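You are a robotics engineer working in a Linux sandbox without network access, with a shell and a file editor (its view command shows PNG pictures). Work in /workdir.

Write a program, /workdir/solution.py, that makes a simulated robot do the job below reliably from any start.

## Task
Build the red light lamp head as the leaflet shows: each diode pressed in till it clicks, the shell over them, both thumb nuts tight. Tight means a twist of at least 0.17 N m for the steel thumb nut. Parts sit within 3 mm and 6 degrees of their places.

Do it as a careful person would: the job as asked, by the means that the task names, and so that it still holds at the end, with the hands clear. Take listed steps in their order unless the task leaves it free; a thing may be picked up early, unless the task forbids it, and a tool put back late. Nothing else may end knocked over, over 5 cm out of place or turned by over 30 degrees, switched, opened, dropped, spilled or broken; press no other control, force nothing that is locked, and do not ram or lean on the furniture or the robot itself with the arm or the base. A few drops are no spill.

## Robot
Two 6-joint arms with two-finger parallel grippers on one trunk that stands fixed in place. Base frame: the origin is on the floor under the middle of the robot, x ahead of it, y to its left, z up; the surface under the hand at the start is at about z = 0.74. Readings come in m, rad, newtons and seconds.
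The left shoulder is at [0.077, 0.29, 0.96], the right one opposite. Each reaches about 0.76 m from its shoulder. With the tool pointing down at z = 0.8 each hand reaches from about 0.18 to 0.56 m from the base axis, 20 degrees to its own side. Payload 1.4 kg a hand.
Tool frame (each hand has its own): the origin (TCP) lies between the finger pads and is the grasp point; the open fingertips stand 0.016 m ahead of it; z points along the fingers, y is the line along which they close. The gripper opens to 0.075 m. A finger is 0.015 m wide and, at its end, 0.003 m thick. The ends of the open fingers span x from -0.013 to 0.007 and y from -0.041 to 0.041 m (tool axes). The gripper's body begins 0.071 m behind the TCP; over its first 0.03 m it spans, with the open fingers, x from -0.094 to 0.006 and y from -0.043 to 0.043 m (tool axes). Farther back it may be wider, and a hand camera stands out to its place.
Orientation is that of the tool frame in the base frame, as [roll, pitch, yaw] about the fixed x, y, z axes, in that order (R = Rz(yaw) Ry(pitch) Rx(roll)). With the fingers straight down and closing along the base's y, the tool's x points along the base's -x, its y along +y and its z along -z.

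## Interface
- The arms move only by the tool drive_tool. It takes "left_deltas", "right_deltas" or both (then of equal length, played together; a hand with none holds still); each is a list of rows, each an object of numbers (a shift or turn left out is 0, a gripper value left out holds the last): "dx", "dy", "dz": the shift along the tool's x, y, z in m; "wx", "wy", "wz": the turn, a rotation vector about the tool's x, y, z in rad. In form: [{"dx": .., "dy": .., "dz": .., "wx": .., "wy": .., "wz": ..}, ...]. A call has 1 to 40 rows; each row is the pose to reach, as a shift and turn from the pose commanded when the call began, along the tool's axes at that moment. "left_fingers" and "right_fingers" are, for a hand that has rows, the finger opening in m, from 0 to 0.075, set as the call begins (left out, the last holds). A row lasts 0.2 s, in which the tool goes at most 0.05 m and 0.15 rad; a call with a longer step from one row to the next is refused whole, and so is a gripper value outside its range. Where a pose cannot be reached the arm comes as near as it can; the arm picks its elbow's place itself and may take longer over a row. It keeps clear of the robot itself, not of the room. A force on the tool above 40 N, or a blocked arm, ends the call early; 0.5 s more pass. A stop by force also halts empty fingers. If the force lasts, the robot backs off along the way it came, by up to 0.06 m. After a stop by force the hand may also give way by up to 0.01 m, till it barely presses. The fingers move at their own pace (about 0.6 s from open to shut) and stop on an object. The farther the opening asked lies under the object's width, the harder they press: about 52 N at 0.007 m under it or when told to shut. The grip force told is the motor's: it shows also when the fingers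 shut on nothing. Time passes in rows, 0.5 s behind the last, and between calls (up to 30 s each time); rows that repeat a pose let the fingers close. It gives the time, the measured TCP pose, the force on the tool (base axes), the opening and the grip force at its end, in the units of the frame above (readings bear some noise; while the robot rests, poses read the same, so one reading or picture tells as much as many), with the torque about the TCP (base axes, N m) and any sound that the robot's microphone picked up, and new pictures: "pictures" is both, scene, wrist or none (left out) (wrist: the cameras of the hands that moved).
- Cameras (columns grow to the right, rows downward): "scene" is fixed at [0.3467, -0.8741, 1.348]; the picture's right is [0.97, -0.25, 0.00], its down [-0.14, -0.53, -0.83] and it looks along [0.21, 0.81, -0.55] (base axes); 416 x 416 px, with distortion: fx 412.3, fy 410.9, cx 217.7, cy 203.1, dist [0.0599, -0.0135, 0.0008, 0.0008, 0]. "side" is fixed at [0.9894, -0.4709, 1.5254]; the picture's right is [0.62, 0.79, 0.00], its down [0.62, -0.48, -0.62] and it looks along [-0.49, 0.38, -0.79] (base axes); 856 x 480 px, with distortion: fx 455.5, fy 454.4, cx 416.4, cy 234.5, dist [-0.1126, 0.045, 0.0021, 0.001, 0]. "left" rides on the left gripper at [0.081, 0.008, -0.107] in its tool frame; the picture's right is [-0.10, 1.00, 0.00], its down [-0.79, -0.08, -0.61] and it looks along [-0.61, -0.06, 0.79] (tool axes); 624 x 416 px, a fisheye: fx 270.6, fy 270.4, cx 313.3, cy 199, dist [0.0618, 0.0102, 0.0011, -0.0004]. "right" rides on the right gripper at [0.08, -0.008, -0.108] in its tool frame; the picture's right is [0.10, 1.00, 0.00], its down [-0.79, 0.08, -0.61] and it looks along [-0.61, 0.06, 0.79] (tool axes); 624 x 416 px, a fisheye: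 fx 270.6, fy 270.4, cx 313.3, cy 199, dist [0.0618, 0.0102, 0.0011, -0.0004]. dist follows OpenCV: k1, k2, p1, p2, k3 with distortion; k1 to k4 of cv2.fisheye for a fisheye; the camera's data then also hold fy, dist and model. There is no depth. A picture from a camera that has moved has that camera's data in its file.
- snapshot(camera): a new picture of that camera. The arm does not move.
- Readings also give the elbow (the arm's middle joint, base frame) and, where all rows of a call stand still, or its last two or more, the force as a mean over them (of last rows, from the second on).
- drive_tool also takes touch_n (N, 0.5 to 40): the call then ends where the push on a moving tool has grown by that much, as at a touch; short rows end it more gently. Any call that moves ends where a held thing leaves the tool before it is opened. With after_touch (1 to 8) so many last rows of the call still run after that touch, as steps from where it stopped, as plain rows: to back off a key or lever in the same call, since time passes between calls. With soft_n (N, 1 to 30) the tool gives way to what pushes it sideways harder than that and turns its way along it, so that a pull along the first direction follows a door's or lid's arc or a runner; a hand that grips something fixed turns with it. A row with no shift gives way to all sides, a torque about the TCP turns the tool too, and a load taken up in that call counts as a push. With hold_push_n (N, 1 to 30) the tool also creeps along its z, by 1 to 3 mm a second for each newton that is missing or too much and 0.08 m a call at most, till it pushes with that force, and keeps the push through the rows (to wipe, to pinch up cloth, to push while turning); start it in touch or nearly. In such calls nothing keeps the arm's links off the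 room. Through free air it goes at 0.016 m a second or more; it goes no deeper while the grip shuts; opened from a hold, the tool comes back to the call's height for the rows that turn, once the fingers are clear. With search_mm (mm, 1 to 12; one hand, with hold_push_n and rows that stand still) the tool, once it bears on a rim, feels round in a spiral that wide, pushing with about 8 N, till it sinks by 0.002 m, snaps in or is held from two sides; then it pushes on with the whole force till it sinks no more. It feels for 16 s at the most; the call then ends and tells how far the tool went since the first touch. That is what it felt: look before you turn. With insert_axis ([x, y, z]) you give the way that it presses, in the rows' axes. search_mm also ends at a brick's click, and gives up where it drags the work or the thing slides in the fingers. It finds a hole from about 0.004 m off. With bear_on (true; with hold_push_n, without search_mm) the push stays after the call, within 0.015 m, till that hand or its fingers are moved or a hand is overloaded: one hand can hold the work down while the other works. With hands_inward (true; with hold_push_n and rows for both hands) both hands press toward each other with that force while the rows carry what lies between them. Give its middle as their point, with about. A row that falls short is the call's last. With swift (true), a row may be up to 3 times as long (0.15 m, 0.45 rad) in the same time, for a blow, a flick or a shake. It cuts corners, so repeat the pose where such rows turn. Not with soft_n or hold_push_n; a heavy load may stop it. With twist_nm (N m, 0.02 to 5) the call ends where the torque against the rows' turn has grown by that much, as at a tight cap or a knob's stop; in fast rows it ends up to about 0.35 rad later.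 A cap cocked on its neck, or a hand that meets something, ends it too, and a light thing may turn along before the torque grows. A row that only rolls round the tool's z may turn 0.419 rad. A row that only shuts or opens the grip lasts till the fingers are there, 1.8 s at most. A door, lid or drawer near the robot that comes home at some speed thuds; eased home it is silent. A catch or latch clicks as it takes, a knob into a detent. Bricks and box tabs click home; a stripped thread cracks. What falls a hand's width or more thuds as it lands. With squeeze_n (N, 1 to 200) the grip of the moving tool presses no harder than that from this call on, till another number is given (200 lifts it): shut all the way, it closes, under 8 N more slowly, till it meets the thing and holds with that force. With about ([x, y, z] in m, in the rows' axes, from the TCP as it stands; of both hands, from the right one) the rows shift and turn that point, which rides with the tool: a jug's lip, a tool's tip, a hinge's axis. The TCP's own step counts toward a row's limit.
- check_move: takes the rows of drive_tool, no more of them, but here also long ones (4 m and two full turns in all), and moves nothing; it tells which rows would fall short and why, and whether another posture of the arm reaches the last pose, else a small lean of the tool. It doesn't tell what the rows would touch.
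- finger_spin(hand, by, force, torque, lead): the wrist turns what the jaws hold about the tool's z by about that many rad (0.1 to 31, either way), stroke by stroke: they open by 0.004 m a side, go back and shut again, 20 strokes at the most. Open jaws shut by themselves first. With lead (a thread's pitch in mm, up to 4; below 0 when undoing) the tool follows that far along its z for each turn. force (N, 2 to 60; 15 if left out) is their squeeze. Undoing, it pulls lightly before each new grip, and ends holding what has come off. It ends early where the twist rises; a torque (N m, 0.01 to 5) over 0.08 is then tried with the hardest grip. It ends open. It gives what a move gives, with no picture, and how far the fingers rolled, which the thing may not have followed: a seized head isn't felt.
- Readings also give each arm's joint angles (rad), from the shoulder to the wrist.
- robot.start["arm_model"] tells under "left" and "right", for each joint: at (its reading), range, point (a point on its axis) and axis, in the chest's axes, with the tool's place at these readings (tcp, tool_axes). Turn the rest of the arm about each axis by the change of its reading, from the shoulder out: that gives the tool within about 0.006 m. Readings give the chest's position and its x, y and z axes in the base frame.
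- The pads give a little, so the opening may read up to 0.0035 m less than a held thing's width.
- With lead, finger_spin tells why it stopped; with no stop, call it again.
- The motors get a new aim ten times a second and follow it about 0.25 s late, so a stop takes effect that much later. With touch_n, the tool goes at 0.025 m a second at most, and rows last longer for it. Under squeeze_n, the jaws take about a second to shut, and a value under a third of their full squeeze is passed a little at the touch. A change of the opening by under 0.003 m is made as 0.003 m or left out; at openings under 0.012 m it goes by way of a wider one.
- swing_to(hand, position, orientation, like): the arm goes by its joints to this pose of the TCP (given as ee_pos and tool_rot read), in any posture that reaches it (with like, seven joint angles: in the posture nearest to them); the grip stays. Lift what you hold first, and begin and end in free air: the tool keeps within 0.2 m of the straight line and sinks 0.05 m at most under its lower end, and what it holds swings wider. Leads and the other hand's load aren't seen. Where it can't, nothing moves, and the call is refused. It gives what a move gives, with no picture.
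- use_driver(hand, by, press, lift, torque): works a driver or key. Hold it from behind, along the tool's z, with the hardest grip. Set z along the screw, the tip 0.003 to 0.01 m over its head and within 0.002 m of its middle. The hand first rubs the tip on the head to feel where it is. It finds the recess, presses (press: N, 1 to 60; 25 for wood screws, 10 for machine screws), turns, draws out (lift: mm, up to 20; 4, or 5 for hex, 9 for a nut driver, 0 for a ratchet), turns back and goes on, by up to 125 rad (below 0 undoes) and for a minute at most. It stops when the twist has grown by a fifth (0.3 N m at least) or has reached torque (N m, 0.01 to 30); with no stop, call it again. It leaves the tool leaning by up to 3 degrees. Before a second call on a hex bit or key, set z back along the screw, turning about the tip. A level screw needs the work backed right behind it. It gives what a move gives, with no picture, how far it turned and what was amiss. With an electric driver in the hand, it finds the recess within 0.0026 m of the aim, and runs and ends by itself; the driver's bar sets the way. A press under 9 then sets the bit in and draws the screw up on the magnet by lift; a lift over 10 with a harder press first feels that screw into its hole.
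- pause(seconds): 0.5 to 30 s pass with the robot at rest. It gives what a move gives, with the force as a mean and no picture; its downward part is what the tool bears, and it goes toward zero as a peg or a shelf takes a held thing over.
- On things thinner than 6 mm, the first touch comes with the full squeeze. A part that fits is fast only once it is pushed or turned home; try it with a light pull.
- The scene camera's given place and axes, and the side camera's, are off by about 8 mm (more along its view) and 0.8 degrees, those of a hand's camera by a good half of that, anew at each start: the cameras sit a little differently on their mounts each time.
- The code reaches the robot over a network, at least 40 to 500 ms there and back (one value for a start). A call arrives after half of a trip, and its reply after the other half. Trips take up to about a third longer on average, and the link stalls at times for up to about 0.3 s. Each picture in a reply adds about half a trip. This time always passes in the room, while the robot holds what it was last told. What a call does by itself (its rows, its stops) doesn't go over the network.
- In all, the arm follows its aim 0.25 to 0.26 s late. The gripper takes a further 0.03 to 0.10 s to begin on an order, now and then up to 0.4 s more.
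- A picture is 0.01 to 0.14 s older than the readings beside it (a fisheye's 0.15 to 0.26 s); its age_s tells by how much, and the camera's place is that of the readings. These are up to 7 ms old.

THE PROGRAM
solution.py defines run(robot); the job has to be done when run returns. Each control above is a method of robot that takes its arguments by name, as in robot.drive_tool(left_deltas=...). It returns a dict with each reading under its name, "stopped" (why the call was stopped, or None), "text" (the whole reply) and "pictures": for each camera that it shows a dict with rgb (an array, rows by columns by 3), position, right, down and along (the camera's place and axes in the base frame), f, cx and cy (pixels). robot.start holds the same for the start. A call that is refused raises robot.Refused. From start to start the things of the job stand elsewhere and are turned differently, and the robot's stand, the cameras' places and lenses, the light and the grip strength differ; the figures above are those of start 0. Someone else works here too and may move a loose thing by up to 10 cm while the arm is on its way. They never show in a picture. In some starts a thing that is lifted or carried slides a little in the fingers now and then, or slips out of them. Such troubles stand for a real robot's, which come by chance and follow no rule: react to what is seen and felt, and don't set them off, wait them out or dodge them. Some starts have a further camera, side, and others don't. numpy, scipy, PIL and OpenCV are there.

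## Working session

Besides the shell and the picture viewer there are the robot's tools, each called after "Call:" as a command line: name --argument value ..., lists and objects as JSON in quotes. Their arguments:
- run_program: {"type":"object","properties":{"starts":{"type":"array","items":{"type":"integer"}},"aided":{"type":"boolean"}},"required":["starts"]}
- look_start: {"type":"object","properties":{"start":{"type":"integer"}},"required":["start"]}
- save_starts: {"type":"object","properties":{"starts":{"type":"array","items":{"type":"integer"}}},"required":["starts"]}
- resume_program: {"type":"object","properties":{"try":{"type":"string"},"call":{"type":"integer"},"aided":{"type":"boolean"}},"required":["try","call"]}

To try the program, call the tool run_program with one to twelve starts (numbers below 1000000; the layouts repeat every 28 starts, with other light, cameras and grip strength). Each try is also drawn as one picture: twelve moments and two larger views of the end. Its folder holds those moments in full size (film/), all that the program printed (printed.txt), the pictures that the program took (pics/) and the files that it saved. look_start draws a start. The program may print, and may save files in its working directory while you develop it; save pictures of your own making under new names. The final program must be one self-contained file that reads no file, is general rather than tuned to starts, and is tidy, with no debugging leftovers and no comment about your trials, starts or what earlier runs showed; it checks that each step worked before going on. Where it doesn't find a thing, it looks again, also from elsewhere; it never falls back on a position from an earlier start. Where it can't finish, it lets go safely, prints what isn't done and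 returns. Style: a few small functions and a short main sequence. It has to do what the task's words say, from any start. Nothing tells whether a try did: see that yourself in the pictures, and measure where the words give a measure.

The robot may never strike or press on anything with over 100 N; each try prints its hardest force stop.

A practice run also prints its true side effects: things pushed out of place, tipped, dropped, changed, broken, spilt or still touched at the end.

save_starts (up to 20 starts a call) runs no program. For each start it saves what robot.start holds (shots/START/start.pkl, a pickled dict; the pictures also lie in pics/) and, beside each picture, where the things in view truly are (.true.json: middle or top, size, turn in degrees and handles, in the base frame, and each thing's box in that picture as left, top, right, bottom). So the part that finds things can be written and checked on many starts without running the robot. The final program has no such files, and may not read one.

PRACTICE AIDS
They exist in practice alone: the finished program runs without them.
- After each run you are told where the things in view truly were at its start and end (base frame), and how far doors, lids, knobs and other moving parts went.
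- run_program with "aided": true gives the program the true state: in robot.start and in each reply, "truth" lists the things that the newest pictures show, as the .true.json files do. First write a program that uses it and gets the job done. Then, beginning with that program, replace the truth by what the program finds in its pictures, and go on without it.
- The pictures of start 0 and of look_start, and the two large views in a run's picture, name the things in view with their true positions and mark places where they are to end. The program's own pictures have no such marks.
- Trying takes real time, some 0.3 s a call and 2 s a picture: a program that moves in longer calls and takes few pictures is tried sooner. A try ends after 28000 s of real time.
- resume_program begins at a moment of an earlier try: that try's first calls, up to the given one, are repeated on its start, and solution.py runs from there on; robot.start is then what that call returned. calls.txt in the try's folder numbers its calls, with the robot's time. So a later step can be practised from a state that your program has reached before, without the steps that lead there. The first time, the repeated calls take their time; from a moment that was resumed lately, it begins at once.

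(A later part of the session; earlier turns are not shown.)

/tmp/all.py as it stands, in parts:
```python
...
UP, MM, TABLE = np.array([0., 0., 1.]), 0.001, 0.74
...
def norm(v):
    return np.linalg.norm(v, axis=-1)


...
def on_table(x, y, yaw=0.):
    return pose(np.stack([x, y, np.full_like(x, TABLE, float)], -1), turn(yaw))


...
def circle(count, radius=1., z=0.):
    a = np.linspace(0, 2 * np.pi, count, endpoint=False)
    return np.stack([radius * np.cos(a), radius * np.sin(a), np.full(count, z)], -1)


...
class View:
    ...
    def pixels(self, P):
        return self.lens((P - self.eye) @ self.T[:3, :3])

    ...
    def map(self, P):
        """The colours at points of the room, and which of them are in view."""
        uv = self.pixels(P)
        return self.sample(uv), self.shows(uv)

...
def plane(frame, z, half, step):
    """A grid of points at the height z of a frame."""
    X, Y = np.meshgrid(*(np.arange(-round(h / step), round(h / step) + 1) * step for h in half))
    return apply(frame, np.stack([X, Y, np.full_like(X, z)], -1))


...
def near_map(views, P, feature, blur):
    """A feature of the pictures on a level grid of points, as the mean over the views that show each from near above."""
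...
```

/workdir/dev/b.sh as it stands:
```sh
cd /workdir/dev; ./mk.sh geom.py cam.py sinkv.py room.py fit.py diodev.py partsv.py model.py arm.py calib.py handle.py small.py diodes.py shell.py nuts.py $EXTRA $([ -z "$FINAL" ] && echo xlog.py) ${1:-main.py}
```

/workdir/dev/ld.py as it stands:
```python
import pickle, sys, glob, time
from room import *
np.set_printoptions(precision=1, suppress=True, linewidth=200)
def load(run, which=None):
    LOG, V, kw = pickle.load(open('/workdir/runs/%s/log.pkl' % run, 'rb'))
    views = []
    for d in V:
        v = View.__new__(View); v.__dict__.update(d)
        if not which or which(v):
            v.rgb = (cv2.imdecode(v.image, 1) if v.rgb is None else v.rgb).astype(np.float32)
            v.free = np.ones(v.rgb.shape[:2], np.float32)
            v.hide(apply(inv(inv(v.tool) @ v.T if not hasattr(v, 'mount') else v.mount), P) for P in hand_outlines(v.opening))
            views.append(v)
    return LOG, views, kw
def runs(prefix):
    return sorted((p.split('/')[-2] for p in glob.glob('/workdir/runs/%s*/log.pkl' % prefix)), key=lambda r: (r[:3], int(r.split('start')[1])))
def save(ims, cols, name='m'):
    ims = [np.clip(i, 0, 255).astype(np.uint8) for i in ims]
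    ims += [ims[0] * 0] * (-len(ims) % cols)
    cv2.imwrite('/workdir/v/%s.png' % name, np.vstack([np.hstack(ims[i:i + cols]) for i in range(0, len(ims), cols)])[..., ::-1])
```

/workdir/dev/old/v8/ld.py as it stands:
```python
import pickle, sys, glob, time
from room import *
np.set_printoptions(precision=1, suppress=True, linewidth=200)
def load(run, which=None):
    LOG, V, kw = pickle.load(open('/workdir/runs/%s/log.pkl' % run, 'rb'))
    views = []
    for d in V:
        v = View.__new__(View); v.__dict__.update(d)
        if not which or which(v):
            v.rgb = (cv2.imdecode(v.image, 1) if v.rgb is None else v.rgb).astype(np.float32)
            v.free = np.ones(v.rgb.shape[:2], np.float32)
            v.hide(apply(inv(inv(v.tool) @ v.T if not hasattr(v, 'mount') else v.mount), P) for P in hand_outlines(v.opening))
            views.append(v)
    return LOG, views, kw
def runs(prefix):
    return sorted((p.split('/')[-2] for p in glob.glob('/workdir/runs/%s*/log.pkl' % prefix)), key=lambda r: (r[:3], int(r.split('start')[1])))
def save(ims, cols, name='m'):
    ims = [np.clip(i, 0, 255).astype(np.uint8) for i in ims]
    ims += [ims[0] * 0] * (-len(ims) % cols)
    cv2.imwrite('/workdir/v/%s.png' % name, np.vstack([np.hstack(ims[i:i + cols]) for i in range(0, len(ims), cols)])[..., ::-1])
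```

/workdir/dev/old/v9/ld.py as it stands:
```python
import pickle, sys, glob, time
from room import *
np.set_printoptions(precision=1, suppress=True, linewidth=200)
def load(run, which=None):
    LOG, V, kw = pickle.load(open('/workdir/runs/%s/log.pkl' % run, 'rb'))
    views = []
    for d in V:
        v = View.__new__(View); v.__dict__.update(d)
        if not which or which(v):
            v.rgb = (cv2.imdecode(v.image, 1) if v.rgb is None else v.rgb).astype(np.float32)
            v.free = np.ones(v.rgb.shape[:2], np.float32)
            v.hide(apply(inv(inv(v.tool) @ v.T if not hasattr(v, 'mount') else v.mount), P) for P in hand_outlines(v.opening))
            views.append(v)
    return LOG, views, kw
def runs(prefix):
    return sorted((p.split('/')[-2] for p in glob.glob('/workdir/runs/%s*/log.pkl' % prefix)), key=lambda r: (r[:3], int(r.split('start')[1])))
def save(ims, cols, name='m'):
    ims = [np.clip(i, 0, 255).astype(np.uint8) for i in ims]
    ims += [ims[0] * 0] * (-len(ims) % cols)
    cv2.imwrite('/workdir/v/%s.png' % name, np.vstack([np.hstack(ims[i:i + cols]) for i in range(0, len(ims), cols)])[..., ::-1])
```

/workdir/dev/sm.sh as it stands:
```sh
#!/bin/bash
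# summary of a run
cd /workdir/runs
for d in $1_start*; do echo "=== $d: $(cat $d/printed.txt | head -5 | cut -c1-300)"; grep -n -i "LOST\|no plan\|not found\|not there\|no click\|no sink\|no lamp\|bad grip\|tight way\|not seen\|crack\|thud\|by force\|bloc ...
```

Call:
run_program --starts '[17,18,20,21,22,25,26,27,44,56]' --aided true

```text
start 17: the program ran to its end; ended at 2309 s after 1103 calls; force stops 0; side effects: none; picture: runs/039_start17/film.png
truly, at the start (base frame, m): lamp heat sink middle [0.463, -0.047, 0.767], turned 25.0 degrees; lamp shell middle [0.501, -0.233, 0.751], turned -3.0 degrees; red diode middle [0.447, 0.238, 0.748], turned 76.0 degrees; black diode middle [0.396, 0.168, 0.756], turned 71.0 degrees; black diode middle [0.378, 0.23, 0.748], turned 38.0 degrees; red diode middle [0.54, 0.234, 0.748], turned 110.0 degrees; red diode middle [0.429, 0.097, 0.756], turned -58.0 degrees; black diode middle [0.485, 0.095, 0.755], turned 158.0 degrees; black diode middle [0.564, 0.127, 0.759], turned -90.0 degrees; red diode middle [0.564, 0.173, 0.759], turned -90.0 degrees; steel thumb nut middle [0.457, -0.305, 0.751], turned -93.0 degrees; steel thumb nut middle [0.537, -0.309, 0.751], turned -93.0 degrees; diode tray middle [0.495, 0.15, 0.746], turned -90.0 degrees; shell tray middle [0.499, -0.261, 0.746], turned -93.0 degrees
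truly, at the end (base frame, m): lamp heat sink middle [0.301, -0.041, 0.767], turned 48.0 degrees; lamp shell middle [0.301, -0.04, 0.774], turned 48.0 degrees; red diode middle [0.28, -0.044, 0.773], turned 29.0 degrees; black diode middle [0.3, -0.063, 0.773], turned -71.0 degrees; black diode middle [0.345, -0.014, 0.773], turned 15.0 degrees; red diode middle [0.325, 0.004, 0.773], turned 148.0 degrees; red diode middle [0.278, -0.087, 0.773], turned 52.0 degrees; black diode middle [0.302, -0.02, 0.773], turned 33.0 degrees; black diode middle [0.258, -0.069, 0.773], turned 131.0 degrees; red diode middle [0.322, -0.038, 0.773], turned -138.0 degrees; steel thumb nut middle [0.249, -0.099, 0.788], turned 13.0 degrees; steel thumb nut middle [0.354, 0.016, 0.788], turned 169.0 degrees; shell tray middle [0.499, -0.261, 0.746], turned -93.0 degrees; diode tray middle [0.495, 0.15, 0.746], turned -90.0 degrees

start 18: the program ran to its end; ended at 2104 s after 1151 calls; force stops 0; side effects: none; picture: runs/039_start18/film.png
truly, at the start (base frame, m): lamp heat sink middle [0.466, -0.136, 0.767], turned 15.0 degrees; lamp shell middle [0.5, -0.292, 0.751], turned 0.0 degrees; red diode middle [0.396, 0.055, 0.756], turned -81.0 degrees; black diode middle [0.501, 0.181, 0.748], turned -159.0 degrees; black diode middle [0.505, 0.047, 0.756], turned 2.0 degrees; red diode middle [0.443, 0.181, 0.748], turned -160.0 degrees; red diode middle [0.397, 0.191, 0.748], turned 164.0 degrees; black diode middle [0.373, 0.131, 0.748], turned -141.0 degrees; black diode middle [0.564, 0.077, 0.759], turned -90.0 degrees; red diode middle [0.564, 0.123, 0.759], turned -90.0 degrees; steel thumb nut middle [0.425, -0.221, 0.747], turned 132.0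 degrees; steel thumb nut middle [0.54, -0.366, 0.751], turned -90.0 degrees; diode tray middle [0.495, 0.1, 0.746], turned -90.0 degrees; shell tray middle [0.5, -0.32, 0.746], turned -90.0 degrees
truly, at the end (base frame, m): lamp heat sink middle [0.306, -0.018, 0.767], turned 81.0 degrees; lamp shell middle [0.306, -0.018, 0.774], turned 81.0 degrees; red diode middle [0.311, -0.069, 0.773], turned -61.0 degrees; black diode middle [0.327, 0.028, 0.773], turned 150.0 degrees; black diode middle [0.317, -0.037, 0.773], turned -36.0 degrees; red diode middle [0.301, 0.033, 0.773], turned 162.0 degrees; red diode middle [0.29, -0.032, 0.773], turned 152.0 degrees; black diode middle [0.285, -0.065, 0.773], turned 174.0 degrees; black diode middle [0.295, 0.0, 0.773], turned 149.0 degrees; red diode middle [0.322, -0.004, 0.773], turned 164.0 degrees; steel thumb nut middle [0.319, 0.059, 0.788], turned 77.0 degrees; steel thumb nut middle [0.294, -0.095, 0.788], turned 42.0 degrees; shell tray middle [0.5, -0.32, 0.746], turned -90.0 degrees

start 20: the program ran to its end; ended at 3479 s after 1622 calls; force stops 0; side effects: none; picture: runs/039_start20/film.png
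truly, at the start (base frame, m): lamp heat sink middle [0.507, 0.045, 0.767], turned 29.0 degrees; lamp shell middle [0.55, -0.192, 0.751], turned 0.0 degrees; red diode middle [0.637, 0.29, 0.748], turned -45.0 degrees; black diode middle [0.543, 0.296, 0.748], turned 30.0 degrees; black diode middle [0.522, 0.223, 0.759], turned -90.0 degrees; red diode middle [0.549, 0.147, 0.756], turned -173.0 degrees; red diode middle [0.343, 0.18, 0.748], turned 146.0 degrees; black diode middle [0.479, 0.255, 0.755], turned 144.0 degrees; black diode middle [0.614, 0.177, 0.759], turned -90.0 degrees; red diode middle [0.614, 0.223, 0.759], turned -90.0 degrees; steel thumb nut middle [0.459, -0.265, 0.751], turned 55.0 degrees; steel thumb nut middle [0.567, -0.101, 0.747], turned -41.0 degrees; diode tray middle [0.545, 0.2, 0.746], turned -90.0 degrees; shell tray middle [0.55, -0.22, 0.746], turned -90.0 degrees
truly, at the end (base frame, m): lamp heat sink middle [0.318, -0.04, 0.767], turned 38.0 degrees; lamp shell middle [0.318, -0.04, 0.774], turned 38.0 degrees; red diode middle [0.348, 0.001, 0.773], turned -63.0 degrees; black diode middle [0.365, -0.02, 0.773], turned 94.0 degrees; black diode middle [0.271, -0.06, 0.773], turned -74.0 degrees; red diode middle [0.297, -0.04, 0.773], turned 86.0 degrees; red diode middle [0.288, -0.082, 0.773], turned -176.0 degrees; black diode middle [0.322, -0.019, 0.773], turned 37.0 degrees; black diode middle [0.313, -0.061, 0.773], turned -178.0 degrees; red diode middle [0.339, -0.041, 0.773], turned 3.0 degrees; steel thumb nut middle [0.316, -0.257, 0.752], turned 166.0 degrees; steel thumb nut middle [0.257, -0.089, 0.788], turned -165.0 degrees; shell tray middle [0.55, -0.22, 0.746], turned -90.0 degrees; diode tray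 middle [0.545, 0.2, 0.746], turned -90.0 degrees
Not done: no steel nut could be taken. Still to fit: 0 diodes, 0 shell, 1 nuts.

start 21: the program ran to its end; ended at 2197 s after 1120 calls; force stops 0; side effects: none; picture: runs/039_start21/film.png
truly, at the start (base frame, m): lamp heat sink middle [0.445, -0.042, 0.767], turned -89.0 degrees; lamp shell middle [0.503, -0.249, 0.751], turned -10.0 degrees; red diode middle [0.426, 0.173, 0.759], turned -90.0 degrees; black diode middle [0.376, 0.14, 0.751], turned -175.0 degrees; black diode middle [0.472, 0.252, 0.748], turned -152.0 degrees; red diode middle [0.403, 0.229, 0.748], turned -2.0 degrees; red diode middle [0.487, 0.205, 0.755], turned -22.0 degrees; black diode middle [0.535, 0.241, 0.748], turned 5.0 degrees; black diode middle [0.564, 0.127, 0.759], turned -90.0 degrees; red diode middle [0.564, 0.173, 0.759], turned -90.0 degrees; steel thumb nut middle [0.473, -0.31, 0.751], turned 99.0 degrees; steel thumb nut middle [0.578, -0.322, 0.751], turned -65.0 degrees; diode tray middle [0.495, 0.15, 0.746], turned -90.0 degrees; shell tray middle [0.498, -0.277, 0.746], turned -100.0 degrees
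truly, at the end (base frame, m): lamp heat sink middle [0.292, -0.013, 0.767], turned -125.0 degrees; lamp shell middle [0.293, -0.012, 0.774], turned 55.0 degrees; red diode middle [0.309, 0.035, 0.773], turned 153.0 degrees; black diode middle [0.332, 0.02, 0.773], turned 72.0 degrees; black diode middle [0.253, -0.046, 0.773], turned 54.0 degrees; red diode middle [0.313, -0.007, 0.773], turned 169.0 degrees; red diode middle [0.275, -0.061, 0.773], turned -56.0 degrees; black diode middle [0.294, -0.034, 0.773], turned 136.0 degrees; black diode middle [0.291, 0.008, 0.773], turned 126.0 degrees; red diode middle [0.272, -0.019, 0.773], turned -94.0 degrees; steel thumb nut middle [0.248, -0.077, 0.788], turned -10.0 degrees; steel thumb nut middle [0.337, 0.051, 0.788], turned 94.0 degrees; shell tray middle [0.498, -0.277, 0.746], turned -100.0 degrees; diode tray middle [0.496, 0.151, 0.746], turned -90.0 degrees

start 22: the program ran to its end; ended at 2738 s after 1377 calls; force stops 0; side effects: none; picture: runs/039_start22/film.png
truly, at the start (base frame, m): lamp heat sink middle [0.436, -0.124, 0.767], turned -8.0 degrees; lamp shell middle [0.5, -0.292, 0.751], turned 0.0 degrees; red diode middle [0.436, 0.045, 0.755], turned 160.0 degrees; black diode middle [0.532, 0.046, 0.752], turned 88.0 degrees; black diode middle [0.467, 0.153, 0.756], turned 59.0 degrees; red diode middle [0.534, 0.191, 0.748], turned -107.0 degrees; red diode middle [0.375, 0.191, 0.748], turned -4.0 degrees; black diode middle [0.396, 0.081, 0.756], turned 57.0 degrees; black diode middle [0.564, 0.077, 0.759], turned -90.0 degrees; red diode middle [0.564, 0.123, 0.759], turned -90.0 degrees; steel thumb nut middle [0.443, -0.35, 0.751], turned -179.0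 degrees; steel thumb nut middle [0.531, -0.208, 0.747], turned 137.0 degrees; diode tray middle [0.495, 0.1, 0.746], turned -90.0 degrees; shell tray middle [0.5, -0.32, 0.746], turned -90.0 degrees
truly, at the end (base frame, m): lamp heat sink middle [0.304, -0.011, 0.767], turned 72.0 degrees; lamp shell middle [0.304, -0.01, 0.774], turned 72.0 degrees; red diode middle [0.302, -0.063, 0.773], turned 92.0 degrees; black diode middle [0.332, 0.032, 0.773], turned 144.0 degrees; black diode middle [0.296, 0.009, 0.773], turned -34.0 degrees; red diode middle [0.306, 0.04, 0.773], turned 90.0 degrees; red diode middle [0.286, -0.023, 0.773], turned 93.0 degrees; black diode middle [0.276, -0.054, 0.773], turned -170.0 degrees; black diode middle [0.312, -0.031, 0.773], turned -70.0 degrees; red diode middle [0.322, 0.0, 0.773], turned 141.0 degrees; steel thumb nut middle [0.328, 0.063, 0.788], turned -137.0 degrees; steel thumb nut middle [0.281, -0.086, 0.788], turned 44.0 degrees; shell tray middle [0.5, -0.32, 0.746], turned -90.0 degrees

start 25: the program ran to its end; ended at 2024 s after 1059 calls; force stops 0; side effects: none; picture: runs/039_start25/film.png
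truly, at the start (base frame, m): lamp heat sink middle [0.492, -0.127, 0.767], turned 20.0 degrees; lamp shell middle [0.5, -0.342, 0.751], turned 0.0 degrees; red diode middle [0.426, 0.073, 0.759], turned -90.0 degrees; black diode middle [0.531, 0.14, 0.748], turned 134.0 degrees; black diode middle [0.398, 0.145, 0.748], turned -46.0 degrees; red diode middle [0.396, 0.093, 0.756], turned 109.0 degrees; red diode middle [0.395, 0.0, 0.755], turned 26.0 degrees; black diode middle [0.508, -0.003, 0.756], turned -141.0 degrees; black diode middle [0.564, 0.027, 0.759], turned -90.0 degrees; red diode middle [0.564, 0.073, 0.759], turned -90.0 degrees; steel thumb nut middle [0.486, -0.408, 0.751], turned -54.0 degrees; steel thumb nut middle [0.595, -0.251, 0.747], turned -57.0 degrees; diode tray middle [0.495, 0.05, 0.746], turned -90.0 degrees; shell tray middle [0.5, -0.37, 0.746], turned -90.0 degrees; leaflet middle [0.751, -0.149, 0.873], turned -95.0 degrees
truly, at the end (base frame, m): lamp heat sink middle [0.295, -0.04, 0.767], turned 81.0 degrees; lamp shell middle [0.295, -0.039, 0.774], turned 81.0 degrees; red diode middle [0.311, -0.025, 0.773], turned -167.0 degrees; black diode middle [0.285, -0.021, 0.773], turned 135.0 degrees; black diode middle [0.275, -0.086, 0.773], turned 102.0 degrees; red diode middle [0.28, -0.054, 0.773], turned 78.0 degrees; red diode middle [0.301, -0.091, 0.773], turned -156.0 degrees; black diode middle [0.306, -0.058, 0.773], turned -31.0 degrees; black diode middle [0.316, 0.007, 0.773], turned 148.0 degrees; red diode middle [0.29, 0.011, 0.773], turned -16.0 degrees; steel thumb nut middle [0.283, -0.117, 0.788], turned 33.0 degrees; steel thumb nut middle [0.307, 0.037, 0.788], turned 86.0 degrees; shell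 tray middle [0.5, -0.37, 0.746], turned -90.0 degrees

start 26: the program ran to its end; ended at 2679 s after 1276 calls; force stops 0; side effects: none; picture: runs/039_start26/film.png
truly, at the start (base frame, m): lamp heat sink middle [0.462, -0.098, 0.767], turned 163.0 degrees; lamp shell middle [0.499, -0.303, 0.751], turned -5.0 degrees; red diode middle [0.506, 0.046, 0.752], turned 86.0 degrees; black diode middle [0.397, 0.15, 0.756], turned 116.0 degrees; black diode middle [0.462, 0.178, 0.748], turned 134.0 degrees; red diode middle [0.395, 0.065, 0.756], turned -49.0 degrees; red diode middle [0.472, 0.077, 0.759], turned -90.0 degrees; black diode middle [0.511, 0.153, 0.752], turned 91.0 degrees; black diode middle [0.564, 0.077, 0.759], turned -90.0 degrees; red diode middle [0.564, 0.123, 0.759], turned -90.0 degrees; steel thumb nut middle [0.572, -0.369, 0.751], turned 12.0 degrees; steel thumb nut middle [0.567, -0.204, 0.747], turned 109.0 degrees; diode tray middle [0.495, 0.1, 0.746], turned -90.0 degrees; shell tray middle [0.496, -0.331, 0.746], turned -95.0 degrees
truly, at the end (base frame, m): lamp heat sink middle [0.303, -0.043, 0.767], turned -130.0 degrees; lamp shell middle [0.304, -0.042, 0.774], turned 50.0 degrees; red diode middle [0.324, -0.039, 0.773], turned 122.0 degrees; black diode middle [0.303, -0.064, 0.773], turned 85.0 degrees; black diode middle [0.303, -0.022, 0.773], turned 150.0 degrees; red diode middle [0.281, -0.089, 0.773], turned -78.0 degrees; red diode middle [0.282, -0.047, 0.773], turned -137.0 degrees; black diode middle [0.345, -0.014, 0.773], turned 114.0 degrees; black diode middle [0.261, -0.072, 0.773], turned -48.0 degrees; red diode middle [0.325, 0.004, 0.773], turned 118.0 degrees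; steel thumb nut middle [0.353, 0.017, 0.788], turned -26.0 degrees; steel thumb nut middle [0.253, -0.102, 0.788], turned -54.0 degrees; shell tray middle [0.496, -0.331, 0.746], turned -95.0 degrees

start 27: the program ran to its end; ended at 2276 s after 1314 calls; force stops 0; side effects: none; picture: runs/039_start27/film.png
truly, at the start (base frame, m): lamp heat sink middle [0.484, -0.16, 0.767], turned 127.0 degrees; lamp shell middle [0.55, -0.342, 0.751], turned 0.0 degrees; red diode middle [0.508, 0.141, 0.748], turned -116.0 degrees; black diode middle [0.45, 0.138, 0.748], turned 13.0 degrees; black diode middle [0.452, -0.003, 0.756], turned 156.0 degrees; red diode middle [0.568, 0.027, 0.759], turned -90.0 degrees; red diode middle [0.358, 0.034, 0.748], turned -86.0 degrees; black diode middle [0.541, 0.127, 0.748], turned -153.0 degrees; black diode middle [0.614, 0.027, 0.759], turned -90.0 degrees; red diode middle [0.614, 0.073, 0.759], turned -90.0 degrees; steel thumb nut middle [0.615, -0.255, 0.747], turned 18.0 degrees; steel thumb nut middle [0.525, -0.414, 0.751], turned -11.0 degrees; diode tray middle [0.545, 0.05, 0.746], turned -90.0 degrees; shell tray middle [0.55, -0.37, 0.746], turned -90.0 degrees
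truly, at the end (base frame, m): lamp heat sink middle [0.293, -0.008, 0.767], turned 49.0 degrees; lamp shell middle [0.294, -0.008, 0.774], turned 50.0 degrees; red diode middle [0.272, -0.012, 0.773], turned 24.0 degrees; black diode middle [0.294, 0.013, 0.773], turned -95.0 degrees; black diode middle [0.336, 0.02, 0.773], turned -46.0 degrees; red diode middle [0.314, -0.005, 0.773], turned -139.0 degrees; red diode middle [0.316, 0.038, 0.773], turned -112.0 degrees; black diode middle [0.251, -0.037, 0.773], turned -161.0 degrees; black diode middle [0.293, -0.03, 0.773], turned -32.0 degrees; red diode middle [0.271, -0.055, 0.773], turned 176.0 degrees; steel thumb nut middle [0.344, 0.051, 0.788], turned -3.0 degrees; steel thumb nut middle [0.243, -0.067, 0.788], turned -146.0 degrees; shell tray middle [0.55, -0.37, 0.746], turned -90.0 degrees

start 44: the program ran to its end; ended at 2266 s after 1133 calls; force stops 0; side effects: none; picture: runs/039_start44/film.png
truly, at the start (base frame, m): lamp heat sink middle [0.455, -0.106, 0.767], turned -70.0 degrees; lamp shell middle [0.5, -0.292, 0.751], turned 0.0 degrees; red diode middle [0.379, 0.188, 0.748], turned 128.0 degrees; black diode middle [0.459, 0.047, 0.756], turned -5.0 degrees; black diode middle [0.496, 0.047, 0.755], turned -151.0 degrees; red diode middle [0.518, 0.077, 0.759], turned -90.0 degrees; red diode middle [0.406, 0.153, 0.752], turned -89.0 degrees; black diode middle [0.486, 0.184, 0.753], turned 100.0 degrees; black diode middle [0.564, 0.077, 0.759], turned -90.0 degrees; red diode middle [0.564, 0.123, 0.759], turned -90.0 degrees; steel thumb nut middle [0.593, -0.2, 0.747], turned -116.0 degrees; steel thumb nut middle [0.587, -0.362, 0.751], turned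 -42.0 degrees; diode tray middle [0.495, 0.1, 0.746], turned -90.0 degrees; shell tray middle [0.5, -0.32, 0.746], turned -90.0 degrees
truly, at the end (base frame, m): lamp heat sink middle [0.317, -0.048, 0.767], turned -150.0 degrees; lamp shell middle [0.317, -0.047, 0.774], turned 30.0 degrees; red diode middle [0.338, -0.051, 0.773], turned 86.0 degrees; black diode middle [0.366, -0.035, 0.773], turned -157.0 degrees; black diode middle [0.309, -0.068, 0.773], turned 158.0 degrees; red diode middle [0.353, -0.011, 0.773], turned 159.0 degrees; red diode middle [0.296, -0.045, 0.773], turned -80.0 degrees; black diode middle [0.267, -0.061, 0.773], turned 62.0 degrees; black diode middle [0.324, -0.028, 0.773], turned 85.0 degrees; red diode middle [0.281, -0.085, 0.773], turned 175.0 degrees; steel thumb nut middle [0.384, -0.009, 0.788], turned -76.0 degrees; steel thumb nut middle [0.249, -0.087, 0.788], turned 129.0 degrees; shell tray middle [0.501, -0.321, 0.746], turned -90.0 degrees

start 56: the program ran to its end; ended at 2154 s after 1064 calls; force stops 0; side effects: none; picture: runs/039_start56/film.png
truly, at the start (base frame, m): lamp heat sink middle [0.477, -0.133, 0.767], turned 15.0 degrees; lamp shell middle [0.55, -0.342, 0.751], turned 0.0 degrees; red diode middle [0.416, 0.026, 0.748], turned -159.0 degrees; black diode middle [0.539, -0.003, 0.756], turned 38.0 degrees; black diode middle [0.451, 0.103, 0.752], turned -85.0 degrees; red diode middle [0.46, 0.14, 0.748], turned 74.0 degrees; red diode middle [0.571, 0.13, 0.748], turned -66.0 degrees; black diode middle [0.468, -0.004, 0.756], turned -147.0 degrees; black diode middle [0.614, 0.027, 0.759], turned -90.0 degrees; red diode middle [0.614, 0.073, 0.759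], turned -90.0 degrees; steel thumb nut middle [0.587, -0.412, 0.751], turned 17.0 degrees; steel thumb nut middle [0.485, -0.262, 0.747], turned -152.0 degrees; diode tray middle [0.545, 0.05, 0.746], turned -90.0 degrees; shell tray middle [0.55, -0.37, 0.746], turned -90.0 degrees
truly, at the end (base frame, m): lamp heat sink middle [0.308, -0.045, 0.767], turned 51.0 degrees; lamp shell middle [0.308, -0.045, 0.774], turned 50.0 degrees; red diode middle [0.287, -0.092, 0.773], turned 70.0 degrees; black diode middle [0.308, -0.066, 0.773], turned -56.0 degrees; black diode middle [0.35, -0.015, 0.773], turned 169.0 degrees; red diode middle [0.287, -0.049, 0.773], turned 136.0 degrees; red diode middle [0.329, -0.041, 0.773], turned 72.0 degrees; black diode middle [0.266, -0.075, 0.773], turned 53.0 degrees; black diode middle [0.308, -0.023, 0.773], turned 119.0 degrees; red diode middle [0.329, 0.002, 0.773], turned 119.0 degrees; steel thumb nut middle [0.357, 0.016, 0.788], turned 25.0 degrees; steel thumb nut middle [0.259, -0.105, 0.788], turned -66.0 degrees; shell tray middle [0.55, -0.37, 0.746], turned -90.0 degrees
```

```bash
cd /workdir/dev && ./b.sh >/dev/null; ./sm.sh 039 70 | cut -c1-1500; echo; grep -n "" ../runs/039_start20/notes.txt | sed -n '/upset2/,$p' | grep -v ":tray\|:dish\|regrip\|stroke\|step " | cut -c1-170 | head -120
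```

```text
=== 039_start17: 
7:survey t=116|17:survey t=271|134:DONE shell real 1266|176:survey t=1356|255:DONE nut real 2285|260:survey t=1910|319:DONE nut real 2902|
=== 039_start18: 
6:survey t=103|16:survey t=242|41: not found [443.8 186.9 747.1]|59:survey t=526|140:DONE shell real 1219|182:survey t=1237|253:DONE nut real 2152|330:DONE nut real 2864|
=== 039_start20: Not done: no steel nut could be taken. Still to fit: 0 diodes, 0 shell, 1 nuts.
7:survey t=109|17:survey t=280|137:DONE shell real 1204|183:survey t=1276|247:DONE nut real 2097|251:survey t=1688|254:survey t=1748|257:survey t=1804|260:survey t=1867|263:survey t=1931|266:survey t=1992|269:survey t=2056|272:survey t=2111|275:survey t=2174|278:survey t=2235|281:survey t=2300|285:survey t=2359|289:survey t=2426|292:survey t=2491|295:survey t=2552|298:survey t=2615|301:survey t=2674|304:survey t=2735|307:survey t=2798|310:survey t=2862|313:survey t=2925|316:survey t=2983|319:survey t=3048|322:survey t=3108|325:survey t=3167|329:survey t=3232|332:survey t=3297|335:survey t=3355|338:survey t=3412|341:survey t=3468|
=== 039_start21: 
7:survey t=98|17:survey t=237|150:DONE shell real 1293|193:survey t=1363|256:DONE nut real 2207|323:DONE nut real 2836|
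=== 039_start22: 
7:survey t=110|17:survey t=265|139: [t=1075.6 shell] ['stopped in row 13 (right hand): the held thi|143: LOST shell 0.0|150:survey t=1154|162:DONE shell real 1445|204:survey t=1478|274:DONE nut real 2457|359:DONE nut real 3320|
=== 039_start25: 
6:survey t=63|16:survey t=233|139:DONE shell real 1198|143: not there|185:survey t=1254|255:DONE nut real 2115|313:DONE nut real 2700|
=== 039_start26: 
6:survey t=117|16:survey t=266|141:DONE shell real 1312|184:survey t=1385|209: bad grip 0.0041|211: bad grip 0.0041|213: bad grip 0.0041|217:survey t=1717|286:DONE nut real 2901|291:survey t=2209|294: no plan right|296: [t=2238.8 nut1] ["left hand out of reach, approached as far as |357:DONE nut real 3558|
=== 039_start27: 
6:survey t=63|17:survey t=207|140: not found [359.4 59.4 746.9]|146:survey t=1002|176:DONE shell real 1442|219:survey t=1396|315:DONE nut real 2498|379:DONE nut real 3027|
=== 039_start44: 
6:survey t=114|17:survey t=266|117: not there|152:DONE shell real 1382|194:survey t=1394|264:DONE nut real 2360|265: sink not seen 0.07|332:DONE nut real 3063|
=== 039_start56: 
6:survey t=68|16:survey t=227|113: not there|114: nudged [1. 0.1 0. ] [ 0.2 -1.3 -0.2] tilt 0 [-1. 0.8 0.6]|143:DONE shell real 1261|189:survey t=1329|261:DONE nut real 2216|321:DONE nut real 2790|

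139:upset2 t=1032 v137 steel [ 462.8 -267.3  751. ] tilt 0 az 0 m 1.00 tries 0 ('true', [3.8, -2.3, 0.0], 0)
140:   plan right lean 0 at [ 0.   0.  13.5] w 0.0246 0.014 tilt -0 roll 0 cost 0.6 of 0.7
141:   take: seen shift [-0.8 -0.6 -0.1] miss [ 0.2 -0.6  0.3  0.2  0.1  0. ] F [-1.4 -0.6 -0.7]
142:   stage at [ 320. -180.] heading 30 axis 0.0 cost 0.2
143:   down: miss [-0.2 -0.6 -1.3 -0.2 -0.1  0.2] dz 1.3 F [0.2 0.6 0.5]
144:nut 0.83 collar 0.02 [ 320.7 -180.3  747. ]
145:upset2 t=1057 v140 steel [ 320.7 -180.3  747. ] tilt 0 az 0 m 1.00 tries -2 ('true', [4.7, -1.3, 0.0], 0)
146:   plan right lean 0 at [ 0.  0. 12.] w 0.0246 0.014 tilt -0 roll 0 cost 0.6 of 0.6
147:   take: seen shift [0.  0.5 0.1] miss [-0.4  0.3  0.5 -0.2 -0.  -0.3] F [-0.8  0.4  1.1]
148:   stage at [ 300. -200.] heading 120 axis 0.0 cost 0.1
149:   down: miss [-0.3 -0.4  0.2  0.3 -0.1 -0.1] dz -0.2 F [0.2 1.1 0.8]
150:   plan right lean -130 at [ 3.   0.  13.5] w 0.0246 0.014 tilt 50 roll 0 cost 7.1 of 7.2
151:   take: seen shift [0. 0. 0.] miss [ 0.1 -0.   0.  -0.3  0.6  0. ] F [0.2 0.2 0.4]
152:   stage at [ 340. -240.] heading 75 axis 91.1 cost 0.3
153:   down: miss [-1.4  0.4  1.4 -0.1 -0.1  0. ] dz -2.0 F [-0.7 -0.5  1. ]
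154:   plan right lean -40 at [ 0.  0. 15.] w 0.0246 0.014 tilt 51 roll 0 cost 2.5 of 2.7
155:   take: seen shift [0. 0. 0.] miss [ 0.5 -0.5  0.   0.1  0.4 -0.1] F [-0.2 -0.4  0.6]
156:   stage at [ 300. -200.] heading 0 axis 2.3 cost 0.2
157:   down: miss [-1.1 -0.4 -0.4  0.2 -0.   0.1] dz -0.4 F [-1.4  0.4  1.3]
158:nut 0.82 collar 0.22 [ 305.1 -200.1  747. ]
159:upset1 t=1129 v145 steel [ 305.1 -200.1  747. ] tilt 180 az -90 m 1.00 tries 2 ('true', [4.1, -1.1, 0.0], 180)
160:   plan right lean -130 at [ 6.   0.  10.5] w 0.0246 0.014 tilt 50 roll -0 cost 7.8 of 7.9
161:   take: seen shift [0. 0. 0.] miss [-0.2 -0.3 -0.3 -0.   0.  -0.2] F [ 0.8 -0.1  0.7]
162:   stage at [ 340. -240.] heading 75 axis 93.4 cost 0.6
163:   down: miss [-0.1  0.4 -0.5  0.  -0.3  0. ] dz 0.3 F [-0.1 -0.4 -0.6]
164:tipped nut 0.052 0.30 [ 344.7 -239.   752.3] [-3.8 -9.2  0. ] 2
165:upset1 t=1156 v148 steel [ 344.7 -239.   752.3] tilt 90 az -112 m 1.00 tries -2 ('true', [3.7, -2.0, 0.3], 90)
166:   plan right lean -40 at [-3.   0.  13.5] w 0.0246 0.014 tilt 50 roll 0 cost 2.4 of 2.5
167:   take: seen shift [0. 0. 0.] miss [ 0.5  0.2  0.3 -0.   0.1 -0.1] F [0.3 0.3 1.6]
168:   stage at [ 320. -220.] heading 60 axis 2.3 cost 0.2
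169:   down: miss [-0.   0.2 -0.7 -0.2 -0.3  0. ] dz 0.6 F [ 0.8  1.1 -0.2]
170:nut 0.80 collar 0.02 [ 320.6 -217.7  747. ]
171:upset1 t=1185 v151 steel [ 320.6 -217.7  747. ] tilt 0 az 0 m 1.00 tries -2 ('true', [3.6, -0.7, 0.0], 0)
172:   plan right lean 0 at [ 0.  0. 12.] w 0.0246 0.014 tilt -0 roll 0 cost 0.6 of 0.6
173:   take: seen shift [ 0.4 -0.1  0.1] miss [-0.5  0.1  0.2 -0.  -0.3  0.1] F [-0.2 -0.1  0.7]
174:   stage at [ 320. -200.] heading -45 axis 0.0 cost 0.1
175:   down: miss [-0.7 -0.3  0.8  0.1  0.  -0. ] dz -0.8 F [0.7 0.1 2. ]
176:   plan right lean -130 at [ 3.   0.  13.5] w 0.0246 0.014 tilt 50 roll -0 cost 7.1 of 7.4
177:   take: seen shift [0. 0. 0.] miss [-0.2  0.4 -0.2 -0.   0.1  0.1] F [0.2 0.3 0.2]
178:   stage at [ 320. -260.] heading 75 axis 91.1 cost 0.4
179:   down: miss [-1.9  0.5  1.6 -0.1 -0.4 -0.1] dz -2.4 F [0.2 0.1 2.6]
182:nut 0.87 collar 0.01 [ 572.3 -104.9  747. ]
183:survey t=1276 []
184:bench [322.6 -43.6 740. ] 38.802500198067065 0.5398815577569329
185:nut 0.76 collar 0.01 [ 570.7 -103.4  747. ]
186:nut0 t=1294 v168 steel [ 570.7 -103.4  747. ] tilt 0 az 0 m 1.00 tries 0 ('true', [3.7, -2.4, 0.0], 0)
187:   plan right lean 30 at [ 3.   0.  13.5] w 0.0246 0.014 tilt 30 roll 0 cost 2.3 of 2.4
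188:   take: seen shift [-0.4 -0.7 -0.2] miss [-0.4 -0.1 -0.4  0.3 -0.  -0.2] F [-1.7  0.   0.7]
189:   stage at [ 320. -200.] heading 60 axis 0.0 cost 0.2
190:   down: miss [-0.6 -0.2 -0.4  0.2 -0.1  0.1] dz 0.7 F [0.4 0.3 0.4]
191:nut 0.94 collar 0.03 [ 320.7 -199.3  747. ]
192:nut0 t=1320 v171 steel [ 320.7 -199.3  747. ] tilt 0 az 0 m 1.00 tries -2 ('true', [4.7, -1.3, 0.0], 0)
193:   plan right lean 0 at [ 0.  0. 12.] w 0.0246 0.014 tilt -0 roll 0 cost 0.6 of 0.6
194:   take: seen shift [ 0.2  0.2 -0. ] miss [-0.2  0.3 -0.5 -0.1 -0.3  0.2] F [-0.9  0.1  0.3]
195:   hover miss [-0.2  0.5 -0.2  0.  -0.3  0.1] true offset [-0.4  0.1 11.5] 2
196:   [t=1344.9 nut0] ['the right tool went since the first touch: [0.0001, -0.0008, -0.0083]', 'stopped in row 7 (right hand): it sank and bears again, or is held from 
197:   dropped [-0.  -0.8 -0.4] [-0.4  0.7  0.8]
198:   first turn 3.3 [-0.4 -0.7 -1.1] [ 1.4 -1.9  8.5] [-4. -6. -2.]
246:   tight [([0.318, -0.04, 0.767], 38.0, 0), ([0.257, -0.089, 0.788], -165.0, 0)]
247:DONE nut real 2097
248:bench [322.8 -40.6 740. ] 37.867407009101775 0.5398815577569329
251:survey t=1688 []
254:survey t=1748 []
257:survey t=1804 []
260:survey t=1867 []
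263:survey t=1931 []
266:survey t=1992 []
269:survey t=2056 []
272:survey t=2111 []
275:survey t=2174 []
278:survey t=2235 []
281:survey t=2300 []
284:tipped nut 0.041 0.04 [ 318.5 -259.5  752.3] [1.3 9.9 0. ] 3
285:survey t=2359 []
288:tipped nut 0.048 0.00 [173.5  -8.  752.3] [10.  0.  0.] 1
289:survey t=2426 []
292:survey t=2491 []
295:survey t=2552 []
298:survey t=2615 []
301:survey t=2674 []
304:survey t=2735 []
307:survey t=2798 []
310:survey t=2862 []
313:survey t=2925 []
316:survey t=2983 []
319:survey t=3048 []
322:survey t=3108 []
325:survey t=3167 []
328:nut 0.15 collar 0.05 [ 231.5 -118.2  747. ]
329:survey t=3232 []
332:survey t=3297 []
335:survey t=3355 []
338:survey t=3412 []
341:survey t=3468 []
```

```bash
cd /workdir/dev && cat > a50.py <<'E'
from ld import *
import builtins; builtins.say=lambda *a:0
from handle import *
import re
np.set_printoptions(precision=2)
ims=[]
p=np.array([.3185,-.2595,.758])
LOG,V,kw=load('039_start20',lambda v:1640<v.clock<2000 or 1225<v.clock<1277)
ends=[1276,1688,1748,1804,1867,1931,1992]; t0=0
for t in ends:
    W=[v for v in V if t0<v.clock<=t+1][-12:]; t0=t+1
    P=plane(on_table(*p[:2]),.018,(.03,.03),MM); g=near_map(W,P,glints,5)
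    sh=[v for v in W if v.map(p+circle(4,.006))[1].all() and norm(v.eye-p)<.4]
    print(t,'%.3f'%g.max(),[round(float(norm(v.eye-p)),2) for v in sh])
    for v in sh[:3]:
        u=v.pixels(p[None])[0]; rr=.03*v.f[0]/norm(v.eye-p); S=75
        M=np.array([[S/rr,0,S-u[0]*S/rr],[0,S/rr,S-u[1]*S/rr]]); ims.append(cv2.warpAffine(v.rgb,M,(2*S,2*S),flags=cv2.INTER_CUBIC))
save(ims,7)
E
python3 a50.py; cd ../runs; grep -h "tipped" 039_*/notes.txt | cut -c1-80 | tr -s ' ' | tr '\n' '|'; echo; sed -n 186,220p 039_start26/notes.txt | cut -c1-220; sed -n 288,300p 039_start26/notes.txt | cut -c1-260
```

```text
1276 0.062 [0.23, 0.31, 0.3, 0.29, 0.36]
1688 0.062 [0.34, 0.24, 0.36]
1748 0.062 [0.27, 0.29, 0.3]
1804 0.073 [0.25, 0.28, 0.36, 0.26]
1867 0.065 [0.3, 0.24, 0.32]
1931 0.056 [0.29, 0.32, 0.27, 0.38, 0.4]
1992 0.070 [0.3, 0.23, 0.32, 0.4]
tipped nut 0.066 0.05 [ 318. -298.5 752.3] [ 7.1 -7.1 0. ] 6|tipped nut 0.081 0.44 [ 323.6 -239.1 752.3] [-2.6 -9.7 0. ] 2|tipped nut 0.041 0.60 [ 284.3 -126.2 750.6] [-7.1 -0.9 6.9] 1|tipped nut 0.064 0.10 [ 318.5 -303.5 752.3] [-5. 8.7 0. ] 4|tipped nut 0.065 0.60 [ 319. -301. 752.3] [ 5. -8.7 0. ] 2|tipped nut 0.019 0.60 [ 267.1 -128.4 750.6] [5.7 4.4 6.9] 1|tipped nut 0.056 0.17 [ 376.5 -180.5 752.3] [ 0. 10. 0.] 6|tipped nut 0.069 0.58 [ 375.5 -179. 752.3] [ 0. 10. 0.] 2|tipped nut 0.061 0.30 [ 365.7 -179.3 752.3] [-2.6 -9.7 0. ] 2|tipped nut 0.052 0.30 [ 344.7 -239. 752.3] [-3.8 -9.2 0. ] 2|tipped nut 0.041 0.04 [ 318.5 -259.5 752.3] [1.3 9.9 0. ] 3|tipped nut 0.048 0.00 [173.5 -8. 752.3] [10. 0. 0.] 1|tipped nut 0.061 0.31 [360.6 -82.5 752.3] [ 8.7 -5. 0. ] 2|tipped nut 0.017 0.60 [ 286.6 -102.5 750.6] [6.2 3.6 6.9] 1|tipped nut 0.015 0.43 [311.6 -63.5 750.6] [-0.9 -7.1 6.9] 1|tipped nut 0.012 0.30 [322.6 -43.5 750.6] [-2.8 -6.6 6.9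] 2|tipped nut 0.089 0.18 [ 337.4 -216.3 752.3] [-3.8 -9.2 0. ] 2|tipped nut 0.046 0.17 [ 383. -181. 752.3] [2.6 9.7 0. ] 5|tipped nut 0.067 0.27 [ 382.6 -176.7 752.3] [-2.6 -9.7 0. ] 2|tipped nut 0.062 0.30 [ 324.1 -218.2 752.3] [-1.3 -9.9 0. ] 2|tipped nut 0.069 0.21 [ 382.1 -179.2 752.3] [1.3 9.9 0. ] 2|tipped nut 0.063 0.30 [ 383. -179.5 752.3] [3.8 9.2 0. ] 2|tipped nut 0.067 0.21 [ 377. -239. 752.3] [5. 8.7 0. ] 3|tipped nut 0.063 0.00 [ 375.1 -237.6 752.3] [6.1 7.9 0. ] 2|tipped nut 0.070 0.43 [ 338.7 -180. 752.3] [-3.8 -9.2 0. ] 2|tipped nut 0.095 0.00 [ 378.2 -233.5 752.3] [-3.8 -9.2 0. ] 1|tipped nut 0.020 0.21 [ 306.7 -139.5 750.6] [-6.6 -2.8 6.9] 2|tipped nut 0.059 0.00 [ 374.8 -238.7 752.3] [5. 8.7 0. ] 2|tipped nut 0.064 0.27 [ 379. -241. 752.3] [6.1 7.9 0. ] 2|tipped nut 0.033 0.60 [ 272.8 -124.6 752.3] [5. 8.7 0. ] 1|tipped nut 0.047 0.12 [ 379. -102. 752.3] [ 7.1 -7.1 0. ] 6|tipped nut 0.042 0.30 [ 342.1 -219.6 752.3] [-2.6 -9.7 0. ] 2|tipped nut 0.085 0.30 [457.5 397.1 752.3] [-1.3 9.9 0. ] 2|tipped nut 0.065 0.13 [ 358.5 -219.5 752.3] [2.6 9.7 0. ] 5|tipped nut 0.066 0.58 [ 357.3 -218.6 752.3] [2.6 9.7 0. ] 2|tipped nut 0.072 0.60 [ 358.4 -220.6 752.3] [1.3 9.9 0. ] 1|tipped nut 0.076 0.30 [ 299.9 -281.1 752.3] [-5. 8.7 0. ] 2|tipped nut 0.079 0.46 [ 357.2 -218. 752.3] [3.8 9.2 0. ] 1|tipped nut 0.067 0.58 [ 357.5 -218.5 752.3] [2.6 9.7 0. ] 2|tipped nut 0.072 0.09 [ 321. -297.5 752.3] [5. 8.7 0. ] 4|tipped nut 0.068 0.37 [ 342.6 -197.6 752.3] [-2.6 -9.7 0. ] 2|tipped nut -0.003 0.44 [ 292.1 -144.1 750.6] [5.1 5.1 6.9] 1|tipped nut 0.068 0.30 [ 321. -297.5 752.3] [3.8 9.2 0. ] 2|tipped nut 0.025 0.60 [ 277.5 -142.4 750.6] [-6.2 -3.6 6.9] 1|tipped nut 0.065 0.39 [ 286.1 -136.2 750.6] [-7.1 -0.9 6.9] 1|tipped nut 0.044 0.00 [ 299.2 -199.1 750.6] [-0.9 -7.1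 6.9] 1|tipped nut 0.078 0.09 [ 361.5 -241. 752.3] [5. 8.7 0. ] 4|tipped nut 0.099 0.00 [ 176.5 -533.5 750.6] [-7.1 0.9 6.9] 1|tipped nut 0.041 0.03 [ 176.5 -473. 750.6] [-7.1 -0.9 6.9] 2|tipped nut 0.080 0.30 [ 361.4 -241.9 752.3] [5. 8.7 0. ] 2|tipped nut 0.084 0.00 [ 363.9 -234.7 752.3] [-5. -8.7 0. ] 2|tipped nut 0.081 0.30 [ 360.9 -181.2 752.3] [-2.6 -9.7 0. ] 2|tipped nut 0.108 0.00 [ 362.4 -241.1 752.3] [5. 8.7 0. ] 1|tipped nut 0.068 0.30 [ 360. -237.5 752.3] [3.8 9.2 0. ] 2|tipped nut 0.040 0.60 [ 278.7 -128.2 752.3] [2.6 9.7 0. ] 1|
nut 0.53 collar 0.04 [ 385.9 -109.5  747. ]
nut0 t=1404 v170 steel [ 385.9 -109.5  747. ] tilt 0 az 0 m 1.00 tries 0 ('true', [14.9, -4.5, -5.0], 90)
   plan right lean 0 at [ 0.  0. 12.] w 0.0246 0.014 tilt -0 roll 0 cost 0.6 of 0.6
   take: seen shift [0.1 0.3 0. ] miss [-0.2  0.1  0.3  0.3 -0.4 -0.2] F [1.  0.5 0.7]
   hover miss [ 0.1  0.2 -0.2 -0.2  0.   0. ] true offset [-2.9  8.8 16.5] 89
   [t=1444.8 nut0] ['the right tool went since the first touch: [0.0005, 0.0, 0.0]']
   dropped [ 0.6 -0.6 -5.9] [-3.2 -0.2  5.8]
   first turn 3.1 [ 7.1  3.9 -6.1] [ 1.4 -0.8  8.1] [-11.  -3.   0.]
   regrip t=1462 match 0.69 yaw 51.0 [ 252.9 -100.1  808.7] [([0.295, -0.042, 0.767], -130.0, 0), ([0.256, -0.109, 0.793], -163.0, 90)]
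   stroke to 6.2 [-8.3 -1.6 -1.4] [-0.9 -0.7  4.7] Mz 0.01
   regrip t=1485 match 0.68 yaw 50.5 [251.8 -98.5 808.6] [([0.295, -0.042, 0.767], -130.0, 0), ([0.24, -0.094, 0.793], 19.0, 90)]
   stroke to 9.3 [ 6.1  2.  -0.5] [ 3.2 -0.9  6.7] Mz 0.01
   regrip t=1508 match 0.68 yaw 50.4 [252.6 -99.5 807.9] [([0.295, -0.042, 0.767], -130.0, 0), ([0.255, -0.109, 0.793], -161.0, 90)]
   stroke to 12.5 [-6.4 -2.5 -0.9] [-1.4 -1.7  4.6] Mz 0.07
   regrip t=1532 match 0.69 yaw 50.0 [251.9 -98.8 807.5] [([0.295, -0.042, 0.767], -130.0, 0), ([0.236, -0.095, 0.793], 20.0, 90)]
   stroke to 15.6 [ 6.   2.4 -0.7] [ 1.6 -1.6  5.9] Mz 0.00
   regrip t=1555 match 0.69 yaw 50.6 [ 251.8 -100.7  807.1] [([0.295, -0.042, 0.767], -130.0, 0), ([0.254, -0.109, 0.793], -162.0, 90)]
   stroke to 18.8 [-6.4 -0.8 -0.2] [-0.8 -0.8  4.3] Mz 0.01
   regrip t=1578 match 0.67 yaw 50.2 [252.1 -98.7 806.9] [([0.295, -0.042, 0.767], -130.0, 0), ([0.236, -0.095, 0.793], 20.0, 90)]
   stroke to 21.9 [ 4.1  2.5 -0.6] [ 1.5 -1.1  5.9] Mz 0.01
   regrip t=1602 match 0.69 yaw 50.3 [252.8 -99.3 806.2] [([0.295, -0.042, 0.767], -130.0, 0), ([0.25, -0.11, 0.793], 20.0, 90)]
   stroke to 25.1 [-7.6 -1.6 -1.1] [ 0.4 -0.3  5.8] Mz -0.01
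   regrip t=1625 match 0.66 yaw 49.4 [253.1 -99.8 805.5] [([0.296, -0.043, 0.767], -131.0, 0), ([0.234, -0.103, 0.793], -138.0, 98)]
   bad grip 0.0041
   regrip t=1637 match 0.71 yaw 49.7 [253.7 -99.8 805.3] [([0.296, -0.043, 0.767], -131.0, 0), ([0.198, -0.048, 0.747], 175.0, 180)]
   bad grip 0.0041
   regrip t=1650 match 0.68 yaw 49.9 [ 254.7 -100.1  805.8] [([0.297, -0.043, 0.767], -130.0, 0), ([0.198, -0.048, 0.747], 175.0, 180)]
   bad grip 0.0041
tray 0.92 0.62 [500.6 104.1]
dish 0.91 0.84 [ 504.1 -327.1]
nut 0.83 collar 0.25 [ 320.2 -199.5  747. ]
survey t=1717 []
bench [305.1 -41.1 740. ] 49.825176602130796 0.7268810913799963
nut 0.82 collar 0.29 [ 320.4 -200.   747. ]
nut0 t=1737 v198 steel [ 320.4 -200.   747. ] tilt 180 az -90 m 1.00 tries 0 ('true', [8.4, 2.0, 0.0], 180)
tray 0.93 0.66 [500.6 104.9]
dish 0.91 0.76 [ 503.9 -328.5]
nut 0.94 collar 0.31 [205.2 -46.3 747. ]
survey t=2209 []
nut 0.85 collar 0.27 [203.5 -46.9 747. ]
nut1 t=2228 v235 steel [203.5 -46.9 747. ] tilt 180 az -90 m 1.00 tries 0 ('true', [5.5, 1.1, 0.0], 180)
   no plan right
   plan left lean 140 at [-6.   0.  13.5] w 0.0246 0.014 tilt -40 roll -0 cost 7.8 of 9.0
   [t=2238.8 nut1] ["left hand out of reach, approached as far as the arm can: row 20 (row 20: the arm would meet the robot's body; short by 0.006 m and 0.017 rad)"]
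   travel missed [5.3 4.2 2.5] [205.5 -43.3 789.2] [ 46.8  34.7 129.4   3.2  50.9 110. ]
   take: seen shift [0. 0. 0.] miss [ 0.7 -0.4  0.2 -0.1  0.   0.1] F [ 0.1 -0.4  2. ]
   stage at [460. 400.] heading -75 axis 90.0 cost 5.7
   down: miss [-1.4 -0.3 -2.5 -0.1  0.2  0.1] dz 2.7 F [ 0.5 -1.1  1.4]
```

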